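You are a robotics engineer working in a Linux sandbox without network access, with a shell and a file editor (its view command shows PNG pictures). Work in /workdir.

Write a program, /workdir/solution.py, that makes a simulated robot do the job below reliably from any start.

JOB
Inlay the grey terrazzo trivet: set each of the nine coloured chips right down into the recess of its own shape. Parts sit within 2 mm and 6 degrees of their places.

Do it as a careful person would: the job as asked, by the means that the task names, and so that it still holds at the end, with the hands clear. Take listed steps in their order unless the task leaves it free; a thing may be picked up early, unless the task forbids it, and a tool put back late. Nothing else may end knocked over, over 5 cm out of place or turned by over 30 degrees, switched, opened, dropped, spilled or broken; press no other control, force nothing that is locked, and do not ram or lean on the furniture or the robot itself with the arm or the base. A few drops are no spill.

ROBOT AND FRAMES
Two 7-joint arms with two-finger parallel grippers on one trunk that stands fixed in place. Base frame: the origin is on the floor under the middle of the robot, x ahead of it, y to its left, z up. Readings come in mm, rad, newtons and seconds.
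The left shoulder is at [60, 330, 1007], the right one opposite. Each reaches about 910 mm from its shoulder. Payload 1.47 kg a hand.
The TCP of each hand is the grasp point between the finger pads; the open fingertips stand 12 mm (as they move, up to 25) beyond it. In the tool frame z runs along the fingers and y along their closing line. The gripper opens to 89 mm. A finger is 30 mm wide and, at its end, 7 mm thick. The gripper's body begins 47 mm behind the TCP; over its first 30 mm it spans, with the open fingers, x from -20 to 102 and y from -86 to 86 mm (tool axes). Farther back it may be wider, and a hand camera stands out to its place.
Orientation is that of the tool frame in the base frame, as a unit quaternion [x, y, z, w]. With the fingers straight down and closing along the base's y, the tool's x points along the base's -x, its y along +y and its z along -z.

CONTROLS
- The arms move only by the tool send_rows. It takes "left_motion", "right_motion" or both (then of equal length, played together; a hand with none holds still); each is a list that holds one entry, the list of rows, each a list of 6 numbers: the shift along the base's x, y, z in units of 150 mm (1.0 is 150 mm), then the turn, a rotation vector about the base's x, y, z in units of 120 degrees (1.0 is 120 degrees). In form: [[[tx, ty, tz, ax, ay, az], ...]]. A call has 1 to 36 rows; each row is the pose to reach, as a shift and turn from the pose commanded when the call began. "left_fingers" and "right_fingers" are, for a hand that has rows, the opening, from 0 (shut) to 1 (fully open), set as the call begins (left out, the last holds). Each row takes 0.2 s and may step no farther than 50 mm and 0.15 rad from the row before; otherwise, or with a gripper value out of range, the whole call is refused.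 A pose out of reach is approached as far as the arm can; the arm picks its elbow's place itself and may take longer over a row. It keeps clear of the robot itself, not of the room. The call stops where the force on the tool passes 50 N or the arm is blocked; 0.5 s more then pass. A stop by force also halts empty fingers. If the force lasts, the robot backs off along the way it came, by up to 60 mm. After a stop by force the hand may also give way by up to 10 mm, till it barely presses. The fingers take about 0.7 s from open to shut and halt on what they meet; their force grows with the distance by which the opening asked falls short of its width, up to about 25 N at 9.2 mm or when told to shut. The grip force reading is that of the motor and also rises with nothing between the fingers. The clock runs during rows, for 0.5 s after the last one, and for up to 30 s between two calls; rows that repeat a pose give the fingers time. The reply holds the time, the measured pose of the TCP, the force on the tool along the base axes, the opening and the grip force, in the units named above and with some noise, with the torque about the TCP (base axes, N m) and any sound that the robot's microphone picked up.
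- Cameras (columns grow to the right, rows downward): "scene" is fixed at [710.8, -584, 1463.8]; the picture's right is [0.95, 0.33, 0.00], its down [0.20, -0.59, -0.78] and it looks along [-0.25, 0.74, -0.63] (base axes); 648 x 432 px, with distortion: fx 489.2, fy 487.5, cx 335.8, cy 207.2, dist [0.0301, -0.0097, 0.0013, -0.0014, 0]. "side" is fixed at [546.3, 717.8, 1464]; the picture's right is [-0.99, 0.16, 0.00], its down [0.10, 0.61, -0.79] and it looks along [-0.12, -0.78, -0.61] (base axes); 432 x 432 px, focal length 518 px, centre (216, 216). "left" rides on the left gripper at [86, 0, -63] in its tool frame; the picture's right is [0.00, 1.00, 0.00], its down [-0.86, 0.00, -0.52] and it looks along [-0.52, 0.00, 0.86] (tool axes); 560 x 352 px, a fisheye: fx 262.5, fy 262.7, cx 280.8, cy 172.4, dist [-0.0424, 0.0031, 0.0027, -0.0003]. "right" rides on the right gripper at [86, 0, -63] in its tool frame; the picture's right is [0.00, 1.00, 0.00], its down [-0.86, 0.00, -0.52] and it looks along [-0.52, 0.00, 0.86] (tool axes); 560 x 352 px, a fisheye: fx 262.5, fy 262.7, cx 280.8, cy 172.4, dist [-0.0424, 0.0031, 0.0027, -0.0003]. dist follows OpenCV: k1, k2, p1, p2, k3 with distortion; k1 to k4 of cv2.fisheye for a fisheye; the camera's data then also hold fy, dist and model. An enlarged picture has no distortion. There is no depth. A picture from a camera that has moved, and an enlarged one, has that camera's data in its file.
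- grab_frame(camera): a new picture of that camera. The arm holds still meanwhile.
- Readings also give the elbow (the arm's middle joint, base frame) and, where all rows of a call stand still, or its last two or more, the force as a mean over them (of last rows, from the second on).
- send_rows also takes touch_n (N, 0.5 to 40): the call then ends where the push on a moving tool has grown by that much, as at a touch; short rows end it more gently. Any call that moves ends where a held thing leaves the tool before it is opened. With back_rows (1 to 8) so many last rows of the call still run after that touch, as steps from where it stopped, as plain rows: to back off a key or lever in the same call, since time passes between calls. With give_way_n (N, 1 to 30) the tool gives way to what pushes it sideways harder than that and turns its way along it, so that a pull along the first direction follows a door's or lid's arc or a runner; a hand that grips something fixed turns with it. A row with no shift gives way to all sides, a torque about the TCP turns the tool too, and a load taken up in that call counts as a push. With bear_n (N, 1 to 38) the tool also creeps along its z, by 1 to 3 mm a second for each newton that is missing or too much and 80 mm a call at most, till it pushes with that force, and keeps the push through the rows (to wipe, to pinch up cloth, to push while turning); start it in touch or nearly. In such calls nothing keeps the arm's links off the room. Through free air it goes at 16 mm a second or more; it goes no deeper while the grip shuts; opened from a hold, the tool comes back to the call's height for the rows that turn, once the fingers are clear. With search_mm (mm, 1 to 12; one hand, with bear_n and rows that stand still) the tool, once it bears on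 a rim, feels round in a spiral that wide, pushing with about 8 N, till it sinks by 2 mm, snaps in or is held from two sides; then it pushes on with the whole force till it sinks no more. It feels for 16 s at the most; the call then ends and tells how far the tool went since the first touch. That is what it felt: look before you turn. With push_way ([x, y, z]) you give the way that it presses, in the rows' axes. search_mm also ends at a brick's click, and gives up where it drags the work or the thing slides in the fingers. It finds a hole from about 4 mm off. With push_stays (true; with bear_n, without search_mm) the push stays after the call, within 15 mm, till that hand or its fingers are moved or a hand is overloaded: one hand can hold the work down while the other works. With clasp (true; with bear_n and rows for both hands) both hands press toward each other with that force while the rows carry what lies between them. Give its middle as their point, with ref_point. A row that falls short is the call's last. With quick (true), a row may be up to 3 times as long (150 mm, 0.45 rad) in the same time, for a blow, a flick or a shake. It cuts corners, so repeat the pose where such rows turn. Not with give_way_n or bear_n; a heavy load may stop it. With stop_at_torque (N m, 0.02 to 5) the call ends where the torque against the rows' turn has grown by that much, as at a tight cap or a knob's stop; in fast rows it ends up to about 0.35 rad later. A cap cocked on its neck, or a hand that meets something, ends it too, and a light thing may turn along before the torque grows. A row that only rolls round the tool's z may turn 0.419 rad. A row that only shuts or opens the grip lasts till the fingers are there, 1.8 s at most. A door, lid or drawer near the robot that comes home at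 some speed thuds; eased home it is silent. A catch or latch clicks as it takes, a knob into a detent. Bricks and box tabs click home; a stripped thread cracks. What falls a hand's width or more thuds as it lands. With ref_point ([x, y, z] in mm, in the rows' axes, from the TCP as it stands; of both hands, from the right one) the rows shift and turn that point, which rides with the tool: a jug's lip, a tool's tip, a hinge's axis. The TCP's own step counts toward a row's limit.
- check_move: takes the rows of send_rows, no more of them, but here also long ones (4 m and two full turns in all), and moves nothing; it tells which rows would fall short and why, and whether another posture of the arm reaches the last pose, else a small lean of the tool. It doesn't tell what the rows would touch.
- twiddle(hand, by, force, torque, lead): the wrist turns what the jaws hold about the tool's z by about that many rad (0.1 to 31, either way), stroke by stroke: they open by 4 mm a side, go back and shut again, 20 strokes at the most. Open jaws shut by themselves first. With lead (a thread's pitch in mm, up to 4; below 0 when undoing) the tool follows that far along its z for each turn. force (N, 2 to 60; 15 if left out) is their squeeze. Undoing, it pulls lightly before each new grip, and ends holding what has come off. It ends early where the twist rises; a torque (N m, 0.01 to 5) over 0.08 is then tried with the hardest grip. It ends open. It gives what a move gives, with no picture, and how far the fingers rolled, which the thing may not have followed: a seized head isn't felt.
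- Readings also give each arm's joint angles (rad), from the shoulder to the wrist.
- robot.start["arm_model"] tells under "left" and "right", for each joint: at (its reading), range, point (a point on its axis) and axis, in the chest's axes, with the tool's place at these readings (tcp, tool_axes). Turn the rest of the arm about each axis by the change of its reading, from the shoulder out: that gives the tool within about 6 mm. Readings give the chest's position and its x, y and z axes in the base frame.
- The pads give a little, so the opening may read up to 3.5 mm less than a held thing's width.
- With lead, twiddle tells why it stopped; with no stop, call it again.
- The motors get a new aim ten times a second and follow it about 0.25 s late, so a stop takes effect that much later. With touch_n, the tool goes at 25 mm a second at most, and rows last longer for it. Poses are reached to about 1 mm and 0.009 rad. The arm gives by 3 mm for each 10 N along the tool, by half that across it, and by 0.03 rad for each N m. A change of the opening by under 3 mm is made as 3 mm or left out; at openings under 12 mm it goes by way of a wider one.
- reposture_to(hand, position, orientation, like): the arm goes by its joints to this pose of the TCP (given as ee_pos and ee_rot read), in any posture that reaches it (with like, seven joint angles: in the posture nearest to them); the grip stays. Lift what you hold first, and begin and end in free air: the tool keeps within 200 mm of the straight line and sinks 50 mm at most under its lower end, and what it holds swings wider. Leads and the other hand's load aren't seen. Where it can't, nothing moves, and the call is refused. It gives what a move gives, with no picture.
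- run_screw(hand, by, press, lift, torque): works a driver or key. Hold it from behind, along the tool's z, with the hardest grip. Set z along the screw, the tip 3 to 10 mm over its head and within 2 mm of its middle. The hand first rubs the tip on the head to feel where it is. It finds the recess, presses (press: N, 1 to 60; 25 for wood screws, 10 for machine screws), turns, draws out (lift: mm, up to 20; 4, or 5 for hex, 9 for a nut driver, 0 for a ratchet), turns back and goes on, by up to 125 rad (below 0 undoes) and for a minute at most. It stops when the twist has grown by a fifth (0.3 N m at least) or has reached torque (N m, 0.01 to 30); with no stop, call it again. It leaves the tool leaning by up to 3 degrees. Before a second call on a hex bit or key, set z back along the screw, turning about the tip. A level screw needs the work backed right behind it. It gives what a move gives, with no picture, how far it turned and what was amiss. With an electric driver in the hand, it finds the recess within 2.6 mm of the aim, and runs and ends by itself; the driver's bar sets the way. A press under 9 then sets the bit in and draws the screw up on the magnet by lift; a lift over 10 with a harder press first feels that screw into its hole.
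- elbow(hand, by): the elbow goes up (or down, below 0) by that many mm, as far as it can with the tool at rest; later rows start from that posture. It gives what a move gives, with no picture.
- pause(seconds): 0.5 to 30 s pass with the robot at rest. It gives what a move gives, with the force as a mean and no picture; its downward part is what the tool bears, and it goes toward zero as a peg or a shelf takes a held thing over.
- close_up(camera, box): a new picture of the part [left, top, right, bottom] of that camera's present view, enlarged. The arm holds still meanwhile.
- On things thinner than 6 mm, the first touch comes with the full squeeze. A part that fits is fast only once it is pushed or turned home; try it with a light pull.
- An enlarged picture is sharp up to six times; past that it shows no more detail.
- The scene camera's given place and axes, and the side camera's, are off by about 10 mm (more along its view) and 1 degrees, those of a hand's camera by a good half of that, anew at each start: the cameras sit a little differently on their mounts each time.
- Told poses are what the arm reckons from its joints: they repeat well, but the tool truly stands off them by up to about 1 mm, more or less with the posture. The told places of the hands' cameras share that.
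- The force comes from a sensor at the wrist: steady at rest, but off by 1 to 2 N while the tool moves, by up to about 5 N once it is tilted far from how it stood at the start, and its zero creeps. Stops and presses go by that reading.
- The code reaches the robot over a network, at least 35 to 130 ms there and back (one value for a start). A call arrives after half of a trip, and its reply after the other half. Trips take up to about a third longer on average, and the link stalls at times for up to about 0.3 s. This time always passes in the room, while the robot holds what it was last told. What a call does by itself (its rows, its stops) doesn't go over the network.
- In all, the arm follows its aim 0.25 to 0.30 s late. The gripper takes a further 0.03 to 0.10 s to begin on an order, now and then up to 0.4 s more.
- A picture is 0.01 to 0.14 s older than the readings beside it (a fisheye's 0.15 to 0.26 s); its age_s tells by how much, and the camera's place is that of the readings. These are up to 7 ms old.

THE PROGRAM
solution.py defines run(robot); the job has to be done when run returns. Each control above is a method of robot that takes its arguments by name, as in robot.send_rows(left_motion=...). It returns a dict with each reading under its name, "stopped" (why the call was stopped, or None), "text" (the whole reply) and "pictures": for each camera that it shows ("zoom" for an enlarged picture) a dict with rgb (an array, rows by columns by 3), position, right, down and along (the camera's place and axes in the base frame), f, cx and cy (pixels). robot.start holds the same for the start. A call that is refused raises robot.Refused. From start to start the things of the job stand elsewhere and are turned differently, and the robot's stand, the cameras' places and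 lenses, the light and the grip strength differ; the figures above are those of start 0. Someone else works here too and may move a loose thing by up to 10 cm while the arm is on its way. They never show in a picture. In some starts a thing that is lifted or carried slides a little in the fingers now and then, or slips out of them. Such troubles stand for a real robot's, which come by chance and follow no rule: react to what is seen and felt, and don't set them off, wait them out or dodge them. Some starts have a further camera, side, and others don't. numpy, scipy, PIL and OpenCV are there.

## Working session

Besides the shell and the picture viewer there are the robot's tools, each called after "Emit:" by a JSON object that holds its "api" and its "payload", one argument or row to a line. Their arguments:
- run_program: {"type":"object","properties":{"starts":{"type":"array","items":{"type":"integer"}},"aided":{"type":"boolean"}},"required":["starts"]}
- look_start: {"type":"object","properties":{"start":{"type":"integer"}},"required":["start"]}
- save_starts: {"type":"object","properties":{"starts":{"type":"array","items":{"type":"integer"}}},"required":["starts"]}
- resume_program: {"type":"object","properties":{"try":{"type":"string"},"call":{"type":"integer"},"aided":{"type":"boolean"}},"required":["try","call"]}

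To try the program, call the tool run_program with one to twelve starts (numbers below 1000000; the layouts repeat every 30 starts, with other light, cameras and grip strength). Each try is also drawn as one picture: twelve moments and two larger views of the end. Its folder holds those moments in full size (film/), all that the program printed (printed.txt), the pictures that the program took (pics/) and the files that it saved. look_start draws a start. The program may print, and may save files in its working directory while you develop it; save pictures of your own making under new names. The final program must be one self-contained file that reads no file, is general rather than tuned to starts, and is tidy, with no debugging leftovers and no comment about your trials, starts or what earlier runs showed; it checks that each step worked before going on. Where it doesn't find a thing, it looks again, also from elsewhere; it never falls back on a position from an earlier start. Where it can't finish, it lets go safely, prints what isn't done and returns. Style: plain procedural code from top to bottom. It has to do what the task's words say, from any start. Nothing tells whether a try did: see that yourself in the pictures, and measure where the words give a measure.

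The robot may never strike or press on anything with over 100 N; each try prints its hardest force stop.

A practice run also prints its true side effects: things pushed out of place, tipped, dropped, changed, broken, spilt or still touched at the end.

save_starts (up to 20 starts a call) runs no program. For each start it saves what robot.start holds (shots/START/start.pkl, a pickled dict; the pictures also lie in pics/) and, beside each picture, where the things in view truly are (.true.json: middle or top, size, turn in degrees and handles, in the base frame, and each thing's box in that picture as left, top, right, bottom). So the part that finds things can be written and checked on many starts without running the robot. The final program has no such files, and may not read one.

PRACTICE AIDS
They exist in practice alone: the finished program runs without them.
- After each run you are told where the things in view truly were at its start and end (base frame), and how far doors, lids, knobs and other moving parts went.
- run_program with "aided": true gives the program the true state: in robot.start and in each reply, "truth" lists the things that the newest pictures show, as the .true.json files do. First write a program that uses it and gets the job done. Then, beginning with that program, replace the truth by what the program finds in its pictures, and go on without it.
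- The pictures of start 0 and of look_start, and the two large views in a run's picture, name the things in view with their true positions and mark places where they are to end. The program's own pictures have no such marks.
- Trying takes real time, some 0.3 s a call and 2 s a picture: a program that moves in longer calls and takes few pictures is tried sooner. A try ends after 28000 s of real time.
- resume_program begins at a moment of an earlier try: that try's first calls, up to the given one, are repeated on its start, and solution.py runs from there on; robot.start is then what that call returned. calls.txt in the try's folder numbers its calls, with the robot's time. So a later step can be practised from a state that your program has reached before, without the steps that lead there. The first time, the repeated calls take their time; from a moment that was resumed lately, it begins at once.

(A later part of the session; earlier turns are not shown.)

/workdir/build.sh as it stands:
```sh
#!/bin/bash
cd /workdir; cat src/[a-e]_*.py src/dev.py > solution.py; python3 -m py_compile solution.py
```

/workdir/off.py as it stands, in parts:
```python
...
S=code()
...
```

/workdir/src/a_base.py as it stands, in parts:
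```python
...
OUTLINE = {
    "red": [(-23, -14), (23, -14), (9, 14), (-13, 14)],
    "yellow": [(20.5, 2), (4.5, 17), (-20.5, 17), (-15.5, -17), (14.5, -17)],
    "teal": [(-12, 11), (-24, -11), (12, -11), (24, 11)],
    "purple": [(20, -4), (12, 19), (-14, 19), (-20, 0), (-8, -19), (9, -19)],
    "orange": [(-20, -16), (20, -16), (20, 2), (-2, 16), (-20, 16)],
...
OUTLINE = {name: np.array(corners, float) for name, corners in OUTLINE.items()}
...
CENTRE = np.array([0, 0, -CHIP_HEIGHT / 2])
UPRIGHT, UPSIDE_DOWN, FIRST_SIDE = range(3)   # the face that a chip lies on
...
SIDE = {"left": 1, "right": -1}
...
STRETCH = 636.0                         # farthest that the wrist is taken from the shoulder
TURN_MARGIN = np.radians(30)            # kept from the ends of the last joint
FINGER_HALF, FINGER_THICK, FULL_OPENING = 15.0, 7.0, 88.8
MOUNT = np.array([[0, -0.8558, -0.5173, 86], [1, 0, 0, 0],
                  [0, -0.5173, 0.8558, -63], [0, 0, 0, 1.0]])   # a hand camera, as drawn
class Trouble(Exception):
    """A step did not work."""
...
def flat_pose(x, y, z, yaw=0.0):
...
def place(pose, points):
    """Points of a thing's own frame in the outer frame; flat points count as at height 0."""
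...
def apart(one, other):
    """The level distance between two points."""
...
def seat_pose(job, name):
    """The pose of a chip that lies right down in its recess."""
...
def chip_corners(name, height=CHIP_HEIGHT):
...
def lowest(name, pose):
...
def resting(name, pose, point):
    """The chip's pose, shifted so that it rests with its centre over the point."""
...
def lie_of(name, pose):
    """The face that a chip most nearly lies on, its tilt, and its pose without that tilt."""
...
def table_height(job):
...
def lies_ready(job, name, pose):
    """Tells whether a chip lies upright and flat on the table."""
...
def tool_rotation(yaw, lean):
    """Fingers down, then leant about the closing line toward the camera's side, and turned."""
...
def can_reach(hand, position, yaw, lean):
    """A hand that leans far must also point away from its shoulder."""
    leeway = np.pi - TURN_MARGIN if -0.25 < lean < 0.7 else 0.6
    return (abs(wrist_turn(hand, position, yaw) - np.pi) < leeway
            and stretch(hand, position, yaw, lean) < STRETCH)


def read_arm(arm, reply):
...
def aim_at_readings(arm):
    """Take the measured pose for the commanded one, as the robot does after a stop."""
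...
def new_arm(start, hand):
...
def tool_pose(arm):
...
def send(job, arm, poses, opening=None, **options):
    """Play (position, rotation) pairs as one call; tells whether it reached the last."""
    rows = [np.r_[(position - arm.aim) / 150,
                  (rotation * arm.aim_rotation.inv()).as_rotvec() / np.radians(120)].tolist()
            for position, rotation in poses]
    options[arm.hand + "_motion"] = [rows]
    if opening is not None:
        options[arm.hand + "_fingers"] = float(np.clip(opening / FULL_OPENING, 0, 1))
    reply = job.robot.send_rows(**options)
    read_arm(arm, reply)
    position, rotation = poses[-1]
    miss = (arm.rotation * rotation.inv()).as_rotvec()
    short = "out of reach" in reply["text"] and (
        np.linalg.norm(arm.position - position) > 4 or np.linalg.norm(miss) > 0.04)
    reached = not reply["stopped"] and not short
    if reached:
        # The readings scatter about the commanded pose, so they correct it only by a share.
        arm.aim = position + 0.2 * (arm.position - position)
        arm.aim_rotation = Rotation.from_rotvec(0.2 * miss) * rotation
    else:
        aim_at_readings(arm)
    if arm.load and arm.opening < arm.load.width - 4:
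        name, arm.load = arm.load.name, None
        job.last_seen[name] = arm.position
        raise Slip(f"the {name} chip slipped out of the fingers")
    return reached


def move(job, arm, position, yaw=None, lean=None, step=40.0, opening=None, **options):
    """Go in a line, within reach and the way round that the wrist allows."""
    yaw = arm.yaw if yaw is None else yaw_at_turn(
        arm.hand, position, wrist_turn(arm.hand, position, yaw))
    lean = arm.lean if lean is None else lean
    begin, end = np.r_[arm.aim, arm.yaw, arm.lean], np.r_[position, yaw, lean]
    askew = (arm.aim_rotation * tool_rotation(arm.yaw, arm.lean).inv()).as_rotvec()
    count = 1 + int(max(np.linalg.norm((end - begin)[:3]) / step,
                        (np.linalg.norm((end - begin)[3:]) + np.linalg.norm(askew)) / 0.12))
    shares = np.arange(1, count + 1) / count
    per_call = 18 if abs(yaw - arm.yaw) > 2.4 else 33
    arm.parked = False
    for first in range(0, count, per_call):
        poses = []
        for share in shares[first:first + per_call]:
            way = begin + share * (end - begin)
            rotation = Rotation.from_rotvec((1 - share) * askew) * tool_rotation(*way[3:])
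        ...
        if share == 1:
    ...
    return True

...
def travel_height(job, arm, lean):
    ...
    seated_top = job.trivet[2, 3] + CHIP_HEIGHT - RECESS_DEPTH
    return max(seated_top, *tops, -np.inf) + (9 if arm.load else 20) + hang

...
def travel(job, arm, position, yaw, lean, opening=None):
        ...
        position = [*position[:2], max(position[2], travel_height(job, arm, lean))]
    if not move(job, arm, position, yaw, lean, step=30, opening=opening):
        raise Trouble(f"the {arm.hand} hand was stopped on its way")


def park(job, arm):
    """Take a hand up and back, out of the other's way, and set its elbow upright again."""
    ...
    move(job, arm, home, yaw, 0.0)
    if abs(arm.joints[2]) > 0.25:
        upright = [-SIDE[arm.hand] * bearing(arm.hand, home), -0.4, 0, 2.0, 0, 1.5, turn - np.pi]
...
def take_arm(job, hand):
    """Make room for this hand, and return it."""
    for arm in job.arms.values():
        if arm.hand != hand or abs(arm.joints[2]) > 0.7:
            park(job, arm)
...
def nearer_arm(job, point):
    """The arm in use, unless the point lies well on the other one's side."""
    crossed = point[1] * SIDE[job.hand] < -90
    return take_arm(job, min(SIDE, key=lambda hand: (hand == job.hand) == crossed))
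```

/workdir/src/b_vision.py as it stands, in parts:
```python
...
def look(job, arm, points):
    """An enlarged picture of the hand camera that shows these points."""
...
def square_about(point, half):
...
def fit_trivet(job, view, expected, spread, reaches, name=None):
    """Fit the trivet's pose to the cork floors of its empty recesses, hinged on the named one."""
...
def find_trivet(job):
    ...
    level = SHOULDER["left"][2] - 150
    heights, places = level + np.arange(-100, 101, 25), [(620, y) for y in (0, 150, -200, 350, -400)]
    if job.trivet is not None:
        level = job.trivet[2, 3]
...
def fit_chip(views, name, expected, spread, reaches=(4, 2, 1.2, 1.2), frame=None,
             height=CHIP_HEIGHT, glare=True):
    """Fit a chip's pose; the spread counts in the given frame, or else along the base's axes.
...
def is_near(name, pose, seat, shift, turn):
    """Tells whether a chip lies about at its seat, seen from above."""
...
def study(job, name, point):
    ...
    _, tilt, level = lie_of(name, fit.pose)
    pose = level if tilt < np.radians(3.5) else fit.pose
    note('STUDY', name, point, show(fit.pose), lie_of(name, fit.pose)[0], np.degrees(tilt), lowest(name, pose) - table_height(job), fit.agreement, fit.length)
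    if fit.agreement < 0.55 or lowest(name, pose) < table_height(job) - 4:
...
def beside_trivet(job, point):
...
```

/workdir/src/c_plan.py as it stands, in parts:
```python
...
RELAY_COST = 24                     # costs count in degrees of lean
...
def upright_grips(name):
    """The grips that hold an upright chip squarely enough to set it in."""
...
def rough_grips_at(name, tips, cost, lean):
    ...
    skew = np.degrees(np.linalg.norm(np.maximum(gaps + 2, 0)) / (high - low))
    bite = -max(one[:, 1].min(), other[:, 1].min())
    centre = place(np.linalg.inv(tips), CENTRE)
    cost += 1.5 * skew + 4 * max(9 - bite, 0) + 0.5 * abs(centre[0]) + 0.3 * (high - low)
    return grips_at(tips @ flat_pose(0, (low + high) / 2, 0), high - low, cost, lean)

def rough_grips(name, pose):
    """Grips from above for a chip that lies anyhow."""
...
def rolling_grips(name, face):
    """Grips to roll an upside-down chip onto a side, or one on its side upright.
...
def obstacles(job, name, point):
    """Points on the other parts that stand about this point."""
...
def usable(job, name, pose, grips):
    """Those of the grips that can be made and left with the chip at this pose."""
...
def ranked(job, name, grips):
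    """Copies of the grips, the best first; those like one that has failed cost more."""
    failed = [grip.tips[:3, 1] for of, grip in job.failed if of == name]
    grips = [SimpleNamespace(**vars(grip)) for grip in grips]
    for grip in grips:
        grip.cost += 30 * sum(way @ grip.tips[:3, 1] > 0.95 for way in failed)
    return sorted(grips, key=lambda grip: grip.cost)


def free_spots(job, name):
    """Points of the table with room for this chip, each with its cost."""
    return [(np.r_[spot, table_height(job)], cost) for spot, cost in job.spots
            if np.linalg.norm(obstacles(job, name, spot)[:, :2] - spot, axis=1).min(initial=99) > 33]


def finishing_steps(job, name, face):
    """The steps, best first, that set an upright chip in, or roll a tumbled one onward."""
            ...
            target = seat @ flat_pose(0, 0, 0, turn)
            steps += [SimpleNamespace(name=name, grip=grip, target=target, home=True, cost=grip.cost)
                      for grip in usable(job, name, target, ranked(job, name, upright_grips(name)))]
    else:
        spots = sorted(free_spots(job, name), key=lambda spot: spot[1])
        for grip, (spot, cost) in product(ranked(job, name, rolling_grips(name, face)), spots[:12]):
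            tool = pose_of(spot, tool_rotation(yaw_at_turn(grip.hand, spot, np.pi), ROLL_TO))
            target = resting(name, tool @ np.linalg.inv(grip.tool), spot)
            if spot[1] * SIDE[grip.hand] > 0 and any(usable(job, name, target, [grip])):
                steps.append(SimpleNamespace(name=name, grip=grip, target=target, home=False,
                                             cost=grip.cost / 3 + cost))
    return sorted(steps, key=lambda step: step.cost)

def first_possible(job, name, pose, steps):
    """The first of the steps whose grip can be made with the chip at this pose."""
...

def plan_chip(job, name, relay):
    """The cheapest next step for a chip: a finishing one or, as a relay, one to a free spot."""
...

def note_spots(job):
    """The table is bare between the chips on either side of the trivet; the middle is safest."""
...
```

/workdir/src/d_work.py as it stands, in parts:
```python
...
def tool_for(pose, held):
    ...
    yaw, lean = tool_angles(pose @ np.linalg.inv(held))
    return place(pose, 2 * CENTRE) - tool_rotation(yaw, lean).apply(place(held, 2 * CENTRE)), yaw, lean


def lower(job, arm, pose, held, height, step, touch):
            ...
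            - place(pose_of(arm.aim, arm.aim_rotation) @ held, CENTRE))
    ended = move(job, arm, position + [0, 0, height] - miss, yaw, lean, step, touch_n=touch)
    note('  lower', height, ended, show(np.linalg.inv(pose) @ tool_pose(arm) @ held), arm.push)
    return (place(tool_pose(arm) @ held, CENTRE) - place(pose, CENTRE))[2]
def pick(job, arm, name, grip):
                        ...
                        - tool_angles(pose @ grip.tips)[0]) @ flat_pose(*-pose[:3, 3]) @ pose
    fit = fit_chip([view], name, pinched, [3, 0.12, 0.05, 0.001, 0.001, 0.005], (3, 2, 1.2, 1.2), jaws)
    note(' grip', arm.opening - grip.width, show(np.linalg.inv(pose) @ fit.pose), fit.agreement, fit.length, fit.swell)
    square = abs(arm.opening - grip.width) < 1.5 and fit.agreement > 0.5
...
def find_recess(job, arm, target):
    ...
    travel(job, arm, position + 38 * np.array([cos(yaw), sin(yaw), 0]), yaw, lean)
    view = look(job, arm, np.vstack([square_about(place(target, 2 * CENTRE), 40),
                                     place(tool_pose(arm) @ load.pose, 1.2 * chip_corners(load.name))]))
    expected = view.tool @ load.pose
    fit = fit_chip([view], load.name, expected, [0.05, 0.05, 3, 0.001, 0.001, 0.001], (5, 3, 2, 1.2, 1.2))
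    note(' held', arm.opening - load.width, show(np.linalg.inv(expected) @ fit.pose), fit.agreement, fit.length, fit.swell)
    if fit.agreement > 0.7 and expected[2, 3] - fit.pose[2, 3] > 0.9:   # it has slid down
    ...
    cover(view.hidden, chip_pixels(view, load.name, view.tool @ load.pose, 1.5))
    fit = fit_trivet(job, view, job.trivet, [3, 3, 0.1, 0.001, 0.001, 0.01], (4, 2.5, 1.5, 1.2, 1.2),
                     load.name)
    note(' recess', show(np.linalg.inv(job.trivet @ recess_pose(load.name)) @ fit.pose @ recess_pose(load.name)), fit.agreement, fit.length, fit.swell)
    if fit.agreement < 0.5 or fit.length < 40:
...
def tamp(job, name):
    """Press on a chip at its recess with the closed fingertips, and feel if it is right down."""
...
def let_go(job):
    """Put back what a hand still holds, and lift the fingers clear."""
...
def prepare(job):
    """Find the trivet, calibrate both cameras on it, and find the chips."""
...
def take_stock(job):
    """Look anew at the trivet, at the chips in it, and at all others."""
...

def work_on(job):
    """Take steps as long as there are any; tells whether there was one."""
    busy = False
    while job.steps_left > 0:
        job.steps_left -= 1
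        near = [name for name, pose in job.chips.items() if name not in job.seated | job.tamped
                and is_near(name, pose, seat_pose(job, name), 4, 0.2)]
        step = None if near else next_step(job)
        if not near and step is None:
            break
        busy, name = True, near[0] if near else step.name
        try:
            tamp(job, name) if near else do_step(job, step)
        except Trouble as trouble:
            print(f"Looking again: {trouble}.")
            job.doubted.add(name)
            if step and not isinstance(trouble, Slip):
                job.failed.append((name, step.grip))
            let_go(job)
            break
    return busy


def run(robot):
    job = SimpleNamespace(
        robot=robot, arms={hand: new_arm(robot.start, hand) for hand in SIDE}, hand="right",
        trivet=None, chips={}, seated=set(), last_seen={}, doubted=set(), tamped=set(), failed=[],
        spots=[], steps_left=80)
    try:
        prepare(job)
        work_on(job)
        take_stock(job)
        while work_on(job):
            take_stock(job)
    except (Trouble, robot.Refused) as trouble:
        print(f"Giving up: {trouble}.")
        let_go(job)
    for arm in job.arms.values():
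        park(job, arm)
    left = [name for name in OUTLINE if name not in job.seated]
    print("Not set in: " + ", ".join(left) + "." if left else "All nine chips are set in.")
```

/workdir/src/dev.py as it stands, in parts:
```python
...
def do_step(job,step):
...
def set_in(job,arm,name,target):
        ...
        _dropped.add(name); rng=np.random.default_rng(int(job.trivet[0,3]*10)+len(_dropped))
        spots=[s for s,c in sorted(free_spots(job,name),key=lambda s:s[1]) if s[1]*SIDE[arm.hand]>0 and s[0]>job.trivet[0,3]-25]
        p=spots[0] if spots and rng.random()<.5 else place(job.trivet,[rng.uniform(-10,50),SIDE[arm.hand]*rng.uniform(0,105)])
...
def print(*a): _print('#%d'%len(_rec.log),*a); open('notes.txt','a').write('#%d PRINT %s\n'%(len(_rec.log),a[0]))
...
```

```bash
cd /workdir; cp -r src src_v2; cat > edit1.py <<'E'
import re
def sub(f,a,b):
    s=open(f).read(); assert s.count(a)==1,(f,a,s.count(a)); open(f,'w').write(s.replace(a,b))
A,B,C,D=['src/'+n for n in ('a_base.py','b_vision.py','c_plan.py','d_work.py')]
# ---- base
sub(A,'''TURN_MARGIN = np.radians(30)            # kept from the ends of the last joint
''','''TURN_MARGIN = np.radians(30)            # kept from the ends of the last joint
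FAR_LEAN = 0.7                          # beyond this lean, a turn of the tool may flip the wrist
''')
sub(A,"if -0.25 < lean < 0.7 else","if -0.25 < lean < FAR_LEAN else")
sub(A,'''    reply = job.robot.send_rows(**options)
    read_arm(arm, reply)
''','''    try:
        reply = job.robot.send_rows(**options)
    except job.robot.Refused:
        aim_at_readings(arm)
        return False
    read_arm(arm, reply)
''')
sub(A,'''    if not move(job, arm, position, yaw, lean, step=30, opening=opening):
        raise Trouble(f"the {arm.hand} hand was stopped on its way")


def park''','''    if arm.lean > FAR_LEAN >= lean:
        move(job, arm, arm.aim, lean=FAR_LEAN / 2)
    elif lean > FAR_LEAN >= arm.lean:
        move(job, arm, [*position[:2], max(position[2], arm.aim[2])], yaw, step=30)
    if move(job, arm, position, yaw, lean, step=30, opening=opening):
        return
    if arm.load is None:
        park(job, arm)
        if move(job, arm, position, yaw, lean, step=30, opening=opening):
            return
    raise Trouble(f"the {arm.hand} hand was stopped on its way")


def twist_of(arm):
    """How far the upper arm or the forearm is rolled out of its upright posture."""
    return max(abs(arm.joints[2]), abs(arm.joints[4]) / 3)


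def park''')
sub(A,"    if abs(arm.joints[2]) > 0.25:","    if twist_of(arm) > 0.25:")
sub(A,"or abs(arm.joints[2]) > 0.7:","or twist_of(arm) > 0.7:")
sub(A,"    return max(seated_top, *tops, -np.inf) + (9 if arm.load else 20) + hang","    return max([seated_top, *tops]) + (9 if arm.load else 20) + hang")
sub(A,'''    crossed = point[1] * SIDE[job.hand] < -90
    return take_arm(job, min(SIDE, key=lambda hand: (hand == job.hand) == crossed))''','''    other = "right" if job.hand == "left" else "left"
    return take_arm(job, other if point[1] * SIDE[other] > 90 else job.hand)''')
# ---- vision
sub(B,'''    pose = level if tilt < np.radians(3.5) else fit.pose
''','''    # Only the trivet has steps low enough to hold a chip at a slight tilt.
    pose = level if tilt < np.radians(10 if beside_trivet(job, point) else 4) else fit.pose
''')
sub(B,'''    heights, places = level + np.arange(-100, 101, 25), [(620, y) for y in (0, 150, -200, 350, -400)]
''','''    heights = level + np.arange(-100, 101, 25)
    places = [(620, y) for y in (0, 150, -200, 350, -400)]
''')
# ---- plan
sub(C,'''    bite = -max(one[:, 1].min(), other[:, 1].min())
    centre = place(np.linalg.inv(tips), CENTRE)
    cost += 1.5 * skew + 4 * max(9 - bite, 0) + 0.5 * abs(centre[0]) + 0.3 * (high - low)
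''','''    # A wedge that only meets the very ends of the pads would be squeezed out.
    deep, shallow = sorted((one[:, 1].min(), other[:, 1].min()))
    cost += 4 * max(9 + shallow, 0) + 15 * max(7 + deep, 0)
    cost += 1.5 * skew + 0.5 * abs(place(np.linalg.inv(tips), CENTRE)[0]) + 0.3 * (high - low)
''')
sub(C,'''    failed = [grip.tips[:3, 1] for of, grip in job.failed if of == name]
    grips = [SimpleNamespace(**vars(grip)) for grip in grips]
    for grip in grips:
        grip.cost += 30 * sum(way @ grip.tips[:3, 1] > 0.95 for way in failed)
    return''','''    grips = [SimpleNamespace(**vars(grip)) for grip in grips]
    for grip, (tips, penalty) in product(grips, job.failed[name]):
        if tips[:3, 1] @ grip.tips[:3, 1] > 0.95:
            grip.cost += penalty * (2 if abs(tips - grip.tips).max() < 2 else 1)
    return''')
sub(C,'''    return [(np.r_[spot, table_height(job)], cost) for spot, cost in job.spots
            if np.linalg.norm(obstacles(job, name, spot)[:, :2] - spot, axis=1).min(initial=99) > 33]
''','''    spots = [(np.r_[spot, table_height(job)], cost) for spot, cost in job.spots
             if (np.linalg.norm(obstacles(job, name, spot)[:, :2] - spot, axis=1) > 33).all()]
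    return sorted(spots, key=lambda spot: spot[1])[:12]


def new_step(name, grip, target, cost, home=False):
    return SimpleNamespace(name=name, grip=grip, target=target, cost=cost, home=home)
''')
sub(C,'''"""Points of the table with room for this chip, each with its cost."""''','''"""The best points of the table with room for this chip, each with its cost."""''')
sub(C,'''            steps += [SimpleNamespace(name=name, grip=grip, target=target, home=True, cost=grip.cost)
                      for grip in usable(job, name, target, ranked(job, name, upright_grips(name)))]
    else:
        spots = sorted(free_spots(job, name), key=lambda spot: spot[1])
        for grip, (spot, cost) in product(ranked(job, name, rolling_grips(name, face)), spots[:12]):
''','''            steps += [new_step(name, grip, target, grip.cost, home=True)
                      for grip in usable(job, name, target, ranked(job, name, upright_grips(name)))]
    else:
        grips = ranked(job, name, rolling_grips(name, face))
        for grip, (spot, cost) in product(grips, free_spots(job, name)):
''')
sub(C,'''                steps.append(SimpleNamespace(name=name, grip=grip, target=target, home=False,
                                             cost=grip.cost / 3 + cost))
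''','''                steps.append(new_step(name, grip, target, grip.cost / 2 + cost))
''')
s=open(C).read()
a=s.index('def plan_chip'); b=s.index('def note_spots')
s=s[:a]+'''def relay_steps(job, name, finishes):
    """The steps that take a chip to a free spot, costed with the finishing step from there."""
    pose = job.chips[name]
    face, tilt, level = lie_of(name, pose)
    askew = tilt > 0.01 or lowest(name, pose) > table_height(job) + 1
    square = upright_grips(name) if tilt < 0.01 and face == UPRIGHT else []
    fetches = (list(usable(job, name, pose, ranked(job, name, square)))
               or list(usable(job, name, pose, ranked(job, name, rough_grips(name, pose)))))
    for (spot, cost), yaw in product(free_spots(job, name), np.radians(np.arange(0, 360, 15))):
        target, settled = (resting(name, flat_pose(0, 0, 0, yaw) @ at, spot) for at in (pose, level))
        fetch = next(usable(job, name, target, fetches[:60]), None)
        finish = fetch and first_possible(job, name, settled, finishes)
        if finish or fetch and askew:
            cost += RELAY_COST + 0.4 * fetch.cost + apart(pose[:2, 3], spot) / 60
            yield new_step(name, fetch, target, cost + (finish.cost if finish else 100))


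def plan_chip(job, name, relay):
    """The cheapest next step for a chip: a finishing one or, as a relay, one to a free spot."""
    pose = job.chips[name]
    face, tilt, _ = lie_of(name, pose)
    finishes = finishing_steps(job, name, face)
    # The hand lies low and far out when it grips to roll, so that is done at a free spot only.
    at_spot = any(apart(place(pose, CENTRE), spot) < 8 for spot, _ in job.spots)
    ready = tilt < 0.01 and (face != UPSIDE_DOWN or at_spot)
    direct = ready and first_possible(job, name, pose, finishes)
    steps = [direct] if direct else []
    if relay and not (direct and direct.cost <= RELAY_COST):
        steps += relay_steps(job, name, finishes)
    return min(steps, key=lambda step: step.cost, default=None)


def next_step(job):
    """Chips that lie astray come first, then those that go straight in, then the rest."""
    loose = [name for name in job.chips if name not in job.seated]
    astray = [name for name in loose if not lies_ready(job, name, job.chips[name])]
    for names, relay in ((astray, True), (loose, False), (loose, True)):
        steps = [step for step in (plan_chip(job, name, relay) for name in names)
                 if step and (relay or step.cost <= RELAY_COST)]
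        if steps:
            return min(steps, key=lambda one: one.cost + RELAY_COST * (one.grip.hand != job.hand))
    return None


'''+s[b:]
open(C,'w').write(s)
# ---- work
sub(D,'''    return place(pose, 2 * CENTRE) - tool_rotation(yaw, lean).apply(place(held, 2 * CENTRE)), yaw, lean
''','''    foot = tool_rotation(yaw, lean).apply(place(held, 2 * CENTRE))
    return place(pose, 2 * CENTRE) - foot, yaw, lean
''')
sub(D,"    ended = move(job","    move(job")
sub(D,"height, ended, show","height, show")
sub(D,'''    fit = fit_chip([view], name, pinched, [3, 0.12, 0.05, 0.001, 0.001, 0.005], (3, 2, 1.2, 1.2), jaws)
''','''    spread = [3, 0.12, 0.05, 0.001, 0.001, 0.005]
    fit = fit_chip([view], name, pinched, spread, (3, 2, 1.2, 1.2), jaws)
''')
sub(D,'''    view = look(job, arm, np.vstack([square_about(place(target, 2 * CENTRE), 40),
                                     place(tool_pose(arm) @ load.pose, 1.2 * chip_corners(load.name))]))
    expected = view.tool @ load.pose
    fit = fit_chip([view], load.name, expected, [0.05, 0.05, 3, 0.001, 0.001, 0.001], (5, 3, 2, 1.2, 1.2))
''','''    chip = place(tool_pose(arm) @ load.pose, 1.2 * chip_corners(load.name))
    view = look(job, arm, np.vstack([square_about(place(target, 2 * CENTRE), 40), chip]))
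    expected, spread = view.tool @ load.pose, [0.05, 0.05, 3, 0.001, 0.001, 0.001]
    fit = fit_chip([view], load.name, expected, spread, (5, 3, 2, 1.2, 1.2))
''')
sub(D,'''    fit = fit_trivet(job, view, job.trivet, [3, 3, 0.1, 0.001, 0.001, 0.01], (4, 2.5, 1.5, 1.2, 1.2),
                     load.name)
''','''    spread = [3, 3, 0.1, 0.001, 0.001, 0.01]
    fit = fit_trivet(job, view, job.trivet, spread, (4, 2.5, 1.5, 1.2, 1.2), load.name)
''')
s=open(D).read()
a=s.index('def work_on'); 
s=s[:a]+'''def work_on(job):
    """Take steps till there is none left or one goes wrong; tells whether there was one."""
    before = job.steps_left
    while job.steps_left > 0:
        near = [name for name, pose in job.chips.items() if name not in job.seated | job.tamped
                and is_near(name, pose, seat_pose(job, name), 4, 0.2)]
        step = None if near else next_step(job)
        if not near and step is None:
            break
        job.steps_left -= 1
        name = step.name if step else near[0]
        try:
            if step:
                do_step(job, step)
            else:
                tamp(job, name)
        except Trouble as trouble:
            print(f"Looking again: {trouble}.")
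            job.doubted.add(name)
            if step:   # a slip may be mere chance, so it counts less against the grip
                job.failed[name].append((step.grip.tips, 5 if isinstance(trouble, Slip) else 20))
            let_go(job)
            break
    return job.steps_left < before


def run(robot):
    job = SimpleNamespace(
        robot=robot, arms={hand: new_arm(robot.start, hand) for hand in SIDE}, hand="right",
        trivet=None, chips={}, seated=set(), last_seen={}, doubted=set(), tamped=set(),
        failed={name: [] for name in OUTLINE}, spots=[], steps_left=80)
    try:
        prepare(job)
        work_on(job)
        take_stock(job)
        while work_on(job):
            take_stock(job)
    except (Trouble, robot.Refused) as trouble:
        print(f"Giving up: {trouble}.")
        let_go(job)
    for arm in job.arms.values():
        park(job, arm)
    left = [name for name in OUTLINE if name not in job.seated]
    print("Not set in: " + ", ".join(left) + "." if left else "All nine chips are set in.")
'''
open(D,'w').write(s)
sub('t2.py',"failed=[]","failed={n:[] for n in S.OUTLINE}")
sub('src/dev.py',"sorted(free_spots(job,name),key=lambda s:s[1])","free_spots(job,name)")
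E
python3 edit1.py && ./build.sh && grep -v "note(" solution.py | head -n -58 | awk 'length>100 {print length": "$0}'; timeout 500 python3 t2.py 0 20 0 | cut -c1-200
```

```text
101:         target, settled = (resting(name, flat_pose(0, 0, 0, yaw) @ at, spot) for at in (pose, level))
0 red:l0 yel:l0 pin:l0 tea:l8 gre:l0v ora:r0 bla:r0 pur:r8 blu:r0v 0.3
1 gre:l0 pin:l0 red:l8 blu:l8 tea:l15 yel:l8v bla:r0 ora:r21 pur:r15v 0.6
2 pin:l0 red:l8 yel:l8v pur:r0 ora:r0 gre:r0 blu:r0 bla:r0 tea:r21 0.3
3 red:l0 yel:l0 pin:l0 tea:l8 pur:r0 ora:r0 gre:r0 blu:r0 bla:r0 0.3
4 pin:l0 red:r0 yel:r0 pur:r0 ora:r0 gre:r0 blu:r0 bla:r0 tea:r15 0.3
5 gre:l0 pin:l0 red:l8 yel:l-6 tea:l15 blu:r0 bla:r0 pur:r15 ora:r15 0.3
6 red:l0 yel:l0 gre:l0 pin:l0 tea:l8 bla:r0 blu:r8 ora:r15 pur:r15v 0.6
7 red:l0 yel:l0 gre:l0 blu:l0 bla:l0 pin:l0 tea:l8 ora:r0 pur:r15 0.3
8 red:l0 gre:l0 blu:l0 pin:l0 yel:l8 tea:l15 bla:r0 R0>0-pur:r0 pur:l0 ora:l26 1.1
9 yel:l0 pin:l0 red:l8 tea:l8 pur:r0 ora:r0 gre:r0 blu:r0 bla:r0 0.3
10 red:l0 yel:l0 gre:l0 bla:l0 pin:l0 tea:l8 ora:r0 blu:r0v pur:r8v 0.3
11 pin:l8 red:l15 pur:r0 gre:r0 blu:r0 ora:r8 tea:r26 R0>0-bla:r21V38 bla:r0 yel:l31 1.9
12 pin:l0 gre:l8 red:l15 yel:l21 tea:l21 blu:r0 pur:r8 R0>0-bla:r0 bla:r0 R0>0-ora:r8 ora:r0 1.1
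13 pin:l0 yel:l8 tea:l15 pur:r0 ora:r0 gre:r0 blu:r0 bla:r0 red:r8 0.3
14 pin:l0 pur:r0 ora:r0 blu:r0 gre:r8 tea:r15 R0>0-bla:r0 bla:r0 R0>0-red:r0 red:l15 yel:l26 1.8
15 pin:l0 gre:l8 tea:l15 yel:l8v red:l21 blu:r0 bla:r0 ora:r8 pur:r8v 0.3
16 pin:l0 red:l8 tea:l21 gre:l8v blu:r0 bla:r0 pur:r8 R0>0-ora:r8 ora:r0 R0>0-yel:l0 yel:l15 1.0
17 pin:l0 blu:r0 bla:r0 pur:r15 gre:r15 ora:r26 tea:r31 yel:r36 red:l15v 3.0
18 red:l0 yel:l0 tea:l0 blu:l0 pin:l0 gre:l0v bla:r0 ora:r15 R0>0-pur:r0 pur:l0 0.6
19 pin:l0 pur:r0 ora:r0 gre:r0 blu:r0 tea:r15 bla:r21 red:r8v yel:l26 0.5
```

```bash
cd /workdir; timeout 550 python3 t2.py 20 40 0.3 | cut -c1-330
```

```text
20 red:l0 yel:l0 DROP-gre DROP-gre gre:l0 pin:l0 tea:l8 ora:r0 blu:r0 bla:r0 pur:r8 0.5
21 gre:l0 pin:l0 red:l8 yel:l8 tea:l15 DROP-pur ora:r8 DROP-blu R3>0-blu:l0V72 blu:l0 pur:r26 R0>0-bla:r0 bla:r0 1.5
22 pin:l0 red:l15 pur:r0 ora:r0 DROP-gre gre:r0 DROP-blu R3>0-blu:r0V72 blu:r0 bla:r0 yel:r8 tea:r15 0.7
23 red:l0 DROP-yel R4>0-yel:l0V59 yel:l0 pin:l0 DROP-tea R0>0-tea:r0V36 DROP-tea DROP-tea R0>0-tea:r0V36 tea:r0 DROP-pur R3>3-pur:r0 R3>0-pur:l0v pur:l0 ora:r0 DROP-gre R7>0-gre:l0v gre:l0 blu:r0 bla:r0 1.8
24 pin:l0 red:r0 pur:r0 ora:r0 gre:r0 blu:r0 bla:r0 DROP-yel DROP-yel yel:r0 tea:r15 0.4
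25 red:l0 gre:l0 pin:l0 DROP-yel yel:l8 tea:l15 blu:r0 bla:r0 pur:r15 ora:r31 0.5
26 DROP-red R1>1-red:l0 DROP-red DROP-red DROP-red R1>1-red:l0 R1>4-red:l-16v R4>0-red:l0v red:l0 DROP-yel R1>1-yel:l0v DROP-yel R3>0-yel:l0V47 DROP-yel R0>0-yel:l0V40 yel:l0 gre:l0 pin:l0 tea:l8 bla:r0 blu:r8 pur:r15v DROP-ora DROP-ora R0>0-ora:r0 ora:r8 5.2
27 red:l0 DROP-yel yel:l0 gre:l0 blu:l0 bla:l0 DROP-pin DROP-pin R4>0-pin:l0V49 pin:l0 tea:l8 ora:r0 pur:r15 1.4
28 red:l0 gre:l0 blu:l0 pin:l0 yel:l8 tea:l15 DROP-bla R3>0-bla:r0V39 bla:r0 R0>0-pur:r0 pur:l0 ora:l26 1.3
29 yel:l0 DROP-pin R3>0-pin:l0V68 pin:l0 red:l8 tea:l8 DROP-pur R1>1-pur:r0v R1>3-pur:r-16v R3>0-pur:r0v pur:r0 ora:r0 DROP-gre R7>0-gre:l0v DROP-gre gre:l0 DROP-blu R1>1-blu:r0 R1>5-blu:r-16v R5>0-blu:r0v bla:r0 blu:r0v 2.1
30 red:l0 yel:l0 gre:l0 bla:l0 pin:l0 tea:l8 ora:r0 blu:r0 pur:r15 0.3
31 DROP-pin R2>0-pin:l0V64 pin:l0 DROP-pur R1>1-pur:r0v DROP-pur DROP-pur R1>1-pur:r0v R1>3-pur:r-16v R3>0-pur:r0v pur:r0 DROP-gre R0>0-gre:r0V35 gre:r0 DROP-blu R1>1-blu:r0 DROP-blu R5>5-blu:r0 R5>0-blu:r0v DROP-blu blu:r0 DROP-ora ora:r0 bla:r21 DROP-red R2>2-red:r0 R2>0-red:r0V119 R0>0-red:r0 red:l21 yel:l31 tea:l31 6.5
32 pin:l0 gre:l8 yel:l21 tea:l21 blu:r0 bla:r0 pur:r8 ora:r8 red:r21v 0.6
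33 gre:l0 DROP-pin DROP-pin DROP-pin R1>1-pin:l0v DROP-pin R1>1-pin:l0v DROP-pin DROP-pin R6>0-pin:l0V41 pin:l0 DROP-red DROP-red DROP-red red:l0 yel:l8 tea:l15 DROP-pur R0>0-pur:r0V30 DROP-pur R4>0-pur:r0V40 pur:r0 DROP-ora R0>0-ora:r0 ora:r0 blu:r0 bla:r0 4.7
34 DROP-pin R0>0-pin:l0v pin:l0 red:l15 pur:r0 blu:r0 DROP-bla R0>0-bla:r0v bla:r0 ora:r8 gre:r8 tea:r15 DROP-yel R1>1-yel:l0v R1>2-yel:l-16v R2>0-yel:l0V30 yel:l26 2.3
35 pin:l0 gre:l8 tea:l15 DROP-yel yel:l15 DROP-blu R1>1-blu:r0 R1>5-blu:r-16v R5>0-blu:r0v blu:r0 DROP-bla DROP-bla R1>1-bla:r0 R1>6-bla:r-16v DROP-bla bla:r0 pur:r8 DROP-ora DROP-ora DROP-ora DROP-ora R1>1-ora:r0 R1>6-ora:r-16v R6>0-ora:r0v ora:r0 red:r15v 4.1
36 DROP-pin DROP-pin yel:l15 DROP-red DROP-red R5>0-red:r0V57 blu:r0 R1>1-pin:l31v R1>6-pin:r-16v R6>0-pin:r0V41 bla:r0 DROP-pin DROP-pin R0>0-pin:r0v pin:r0 DROP-pur DROP-red DROP-red DROP-red R5>0-red:l0V57 DROP-red DROP-red DROP-red DROP-red DROP-red red:l8 gre:l8v tea:l21 R0>0-ora:r15 ora:r0 DROP-pur R0>0-pur:r0v DROP-pur R1
37 DROP-pin pin:l0 red:l21 blu:r0 bla:r0 gre:r15 ora:r21 DROP-pur pur:r15 yel:r26 tea:r26 1.1
38 DROP-red DROP-red red:l0 yel:l0 tea:l0 DROP-gre R1>1-gre:l0 R1>7-gre:l-16v DROP-gre blu:l0 pin:l0 DROP-gre R5>5-gre:l0 R5>0-gre:l0V85 gre:l0v DROP-bla DROP-bla bla:l0 ora:r8 R0>0-pur:r0 pur:l0 2.6
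39 pin:l0 pur:r0 DROP-ora ora:r0 gre:r0 DROP-blu blu:r0 tea:r15 bla:r-12 red:r8v yel:l26 0.6
```

```bash
cd /workdir; python3 - <<'E'
f='src/c_plan.py'; s=open(f).read()
a='''        target, settled = (resting(name, flat_pose(0, 0, 0, yaw) @ at, spot) for at in (pose, level))
'''
b='''        turn = flat_pose(0, 0, 0, yaw)
        target, settled = resting(name, turn @ pose, spot), resting(name, turn @ level, spot)
'''
assert a in s; open(f,'w').write(s.replace(a,b))
E
sed -i 's/^CHAOS=3/CHAOS=0/' src/dev.py; ./build.sh
```

```text
(no output)
```

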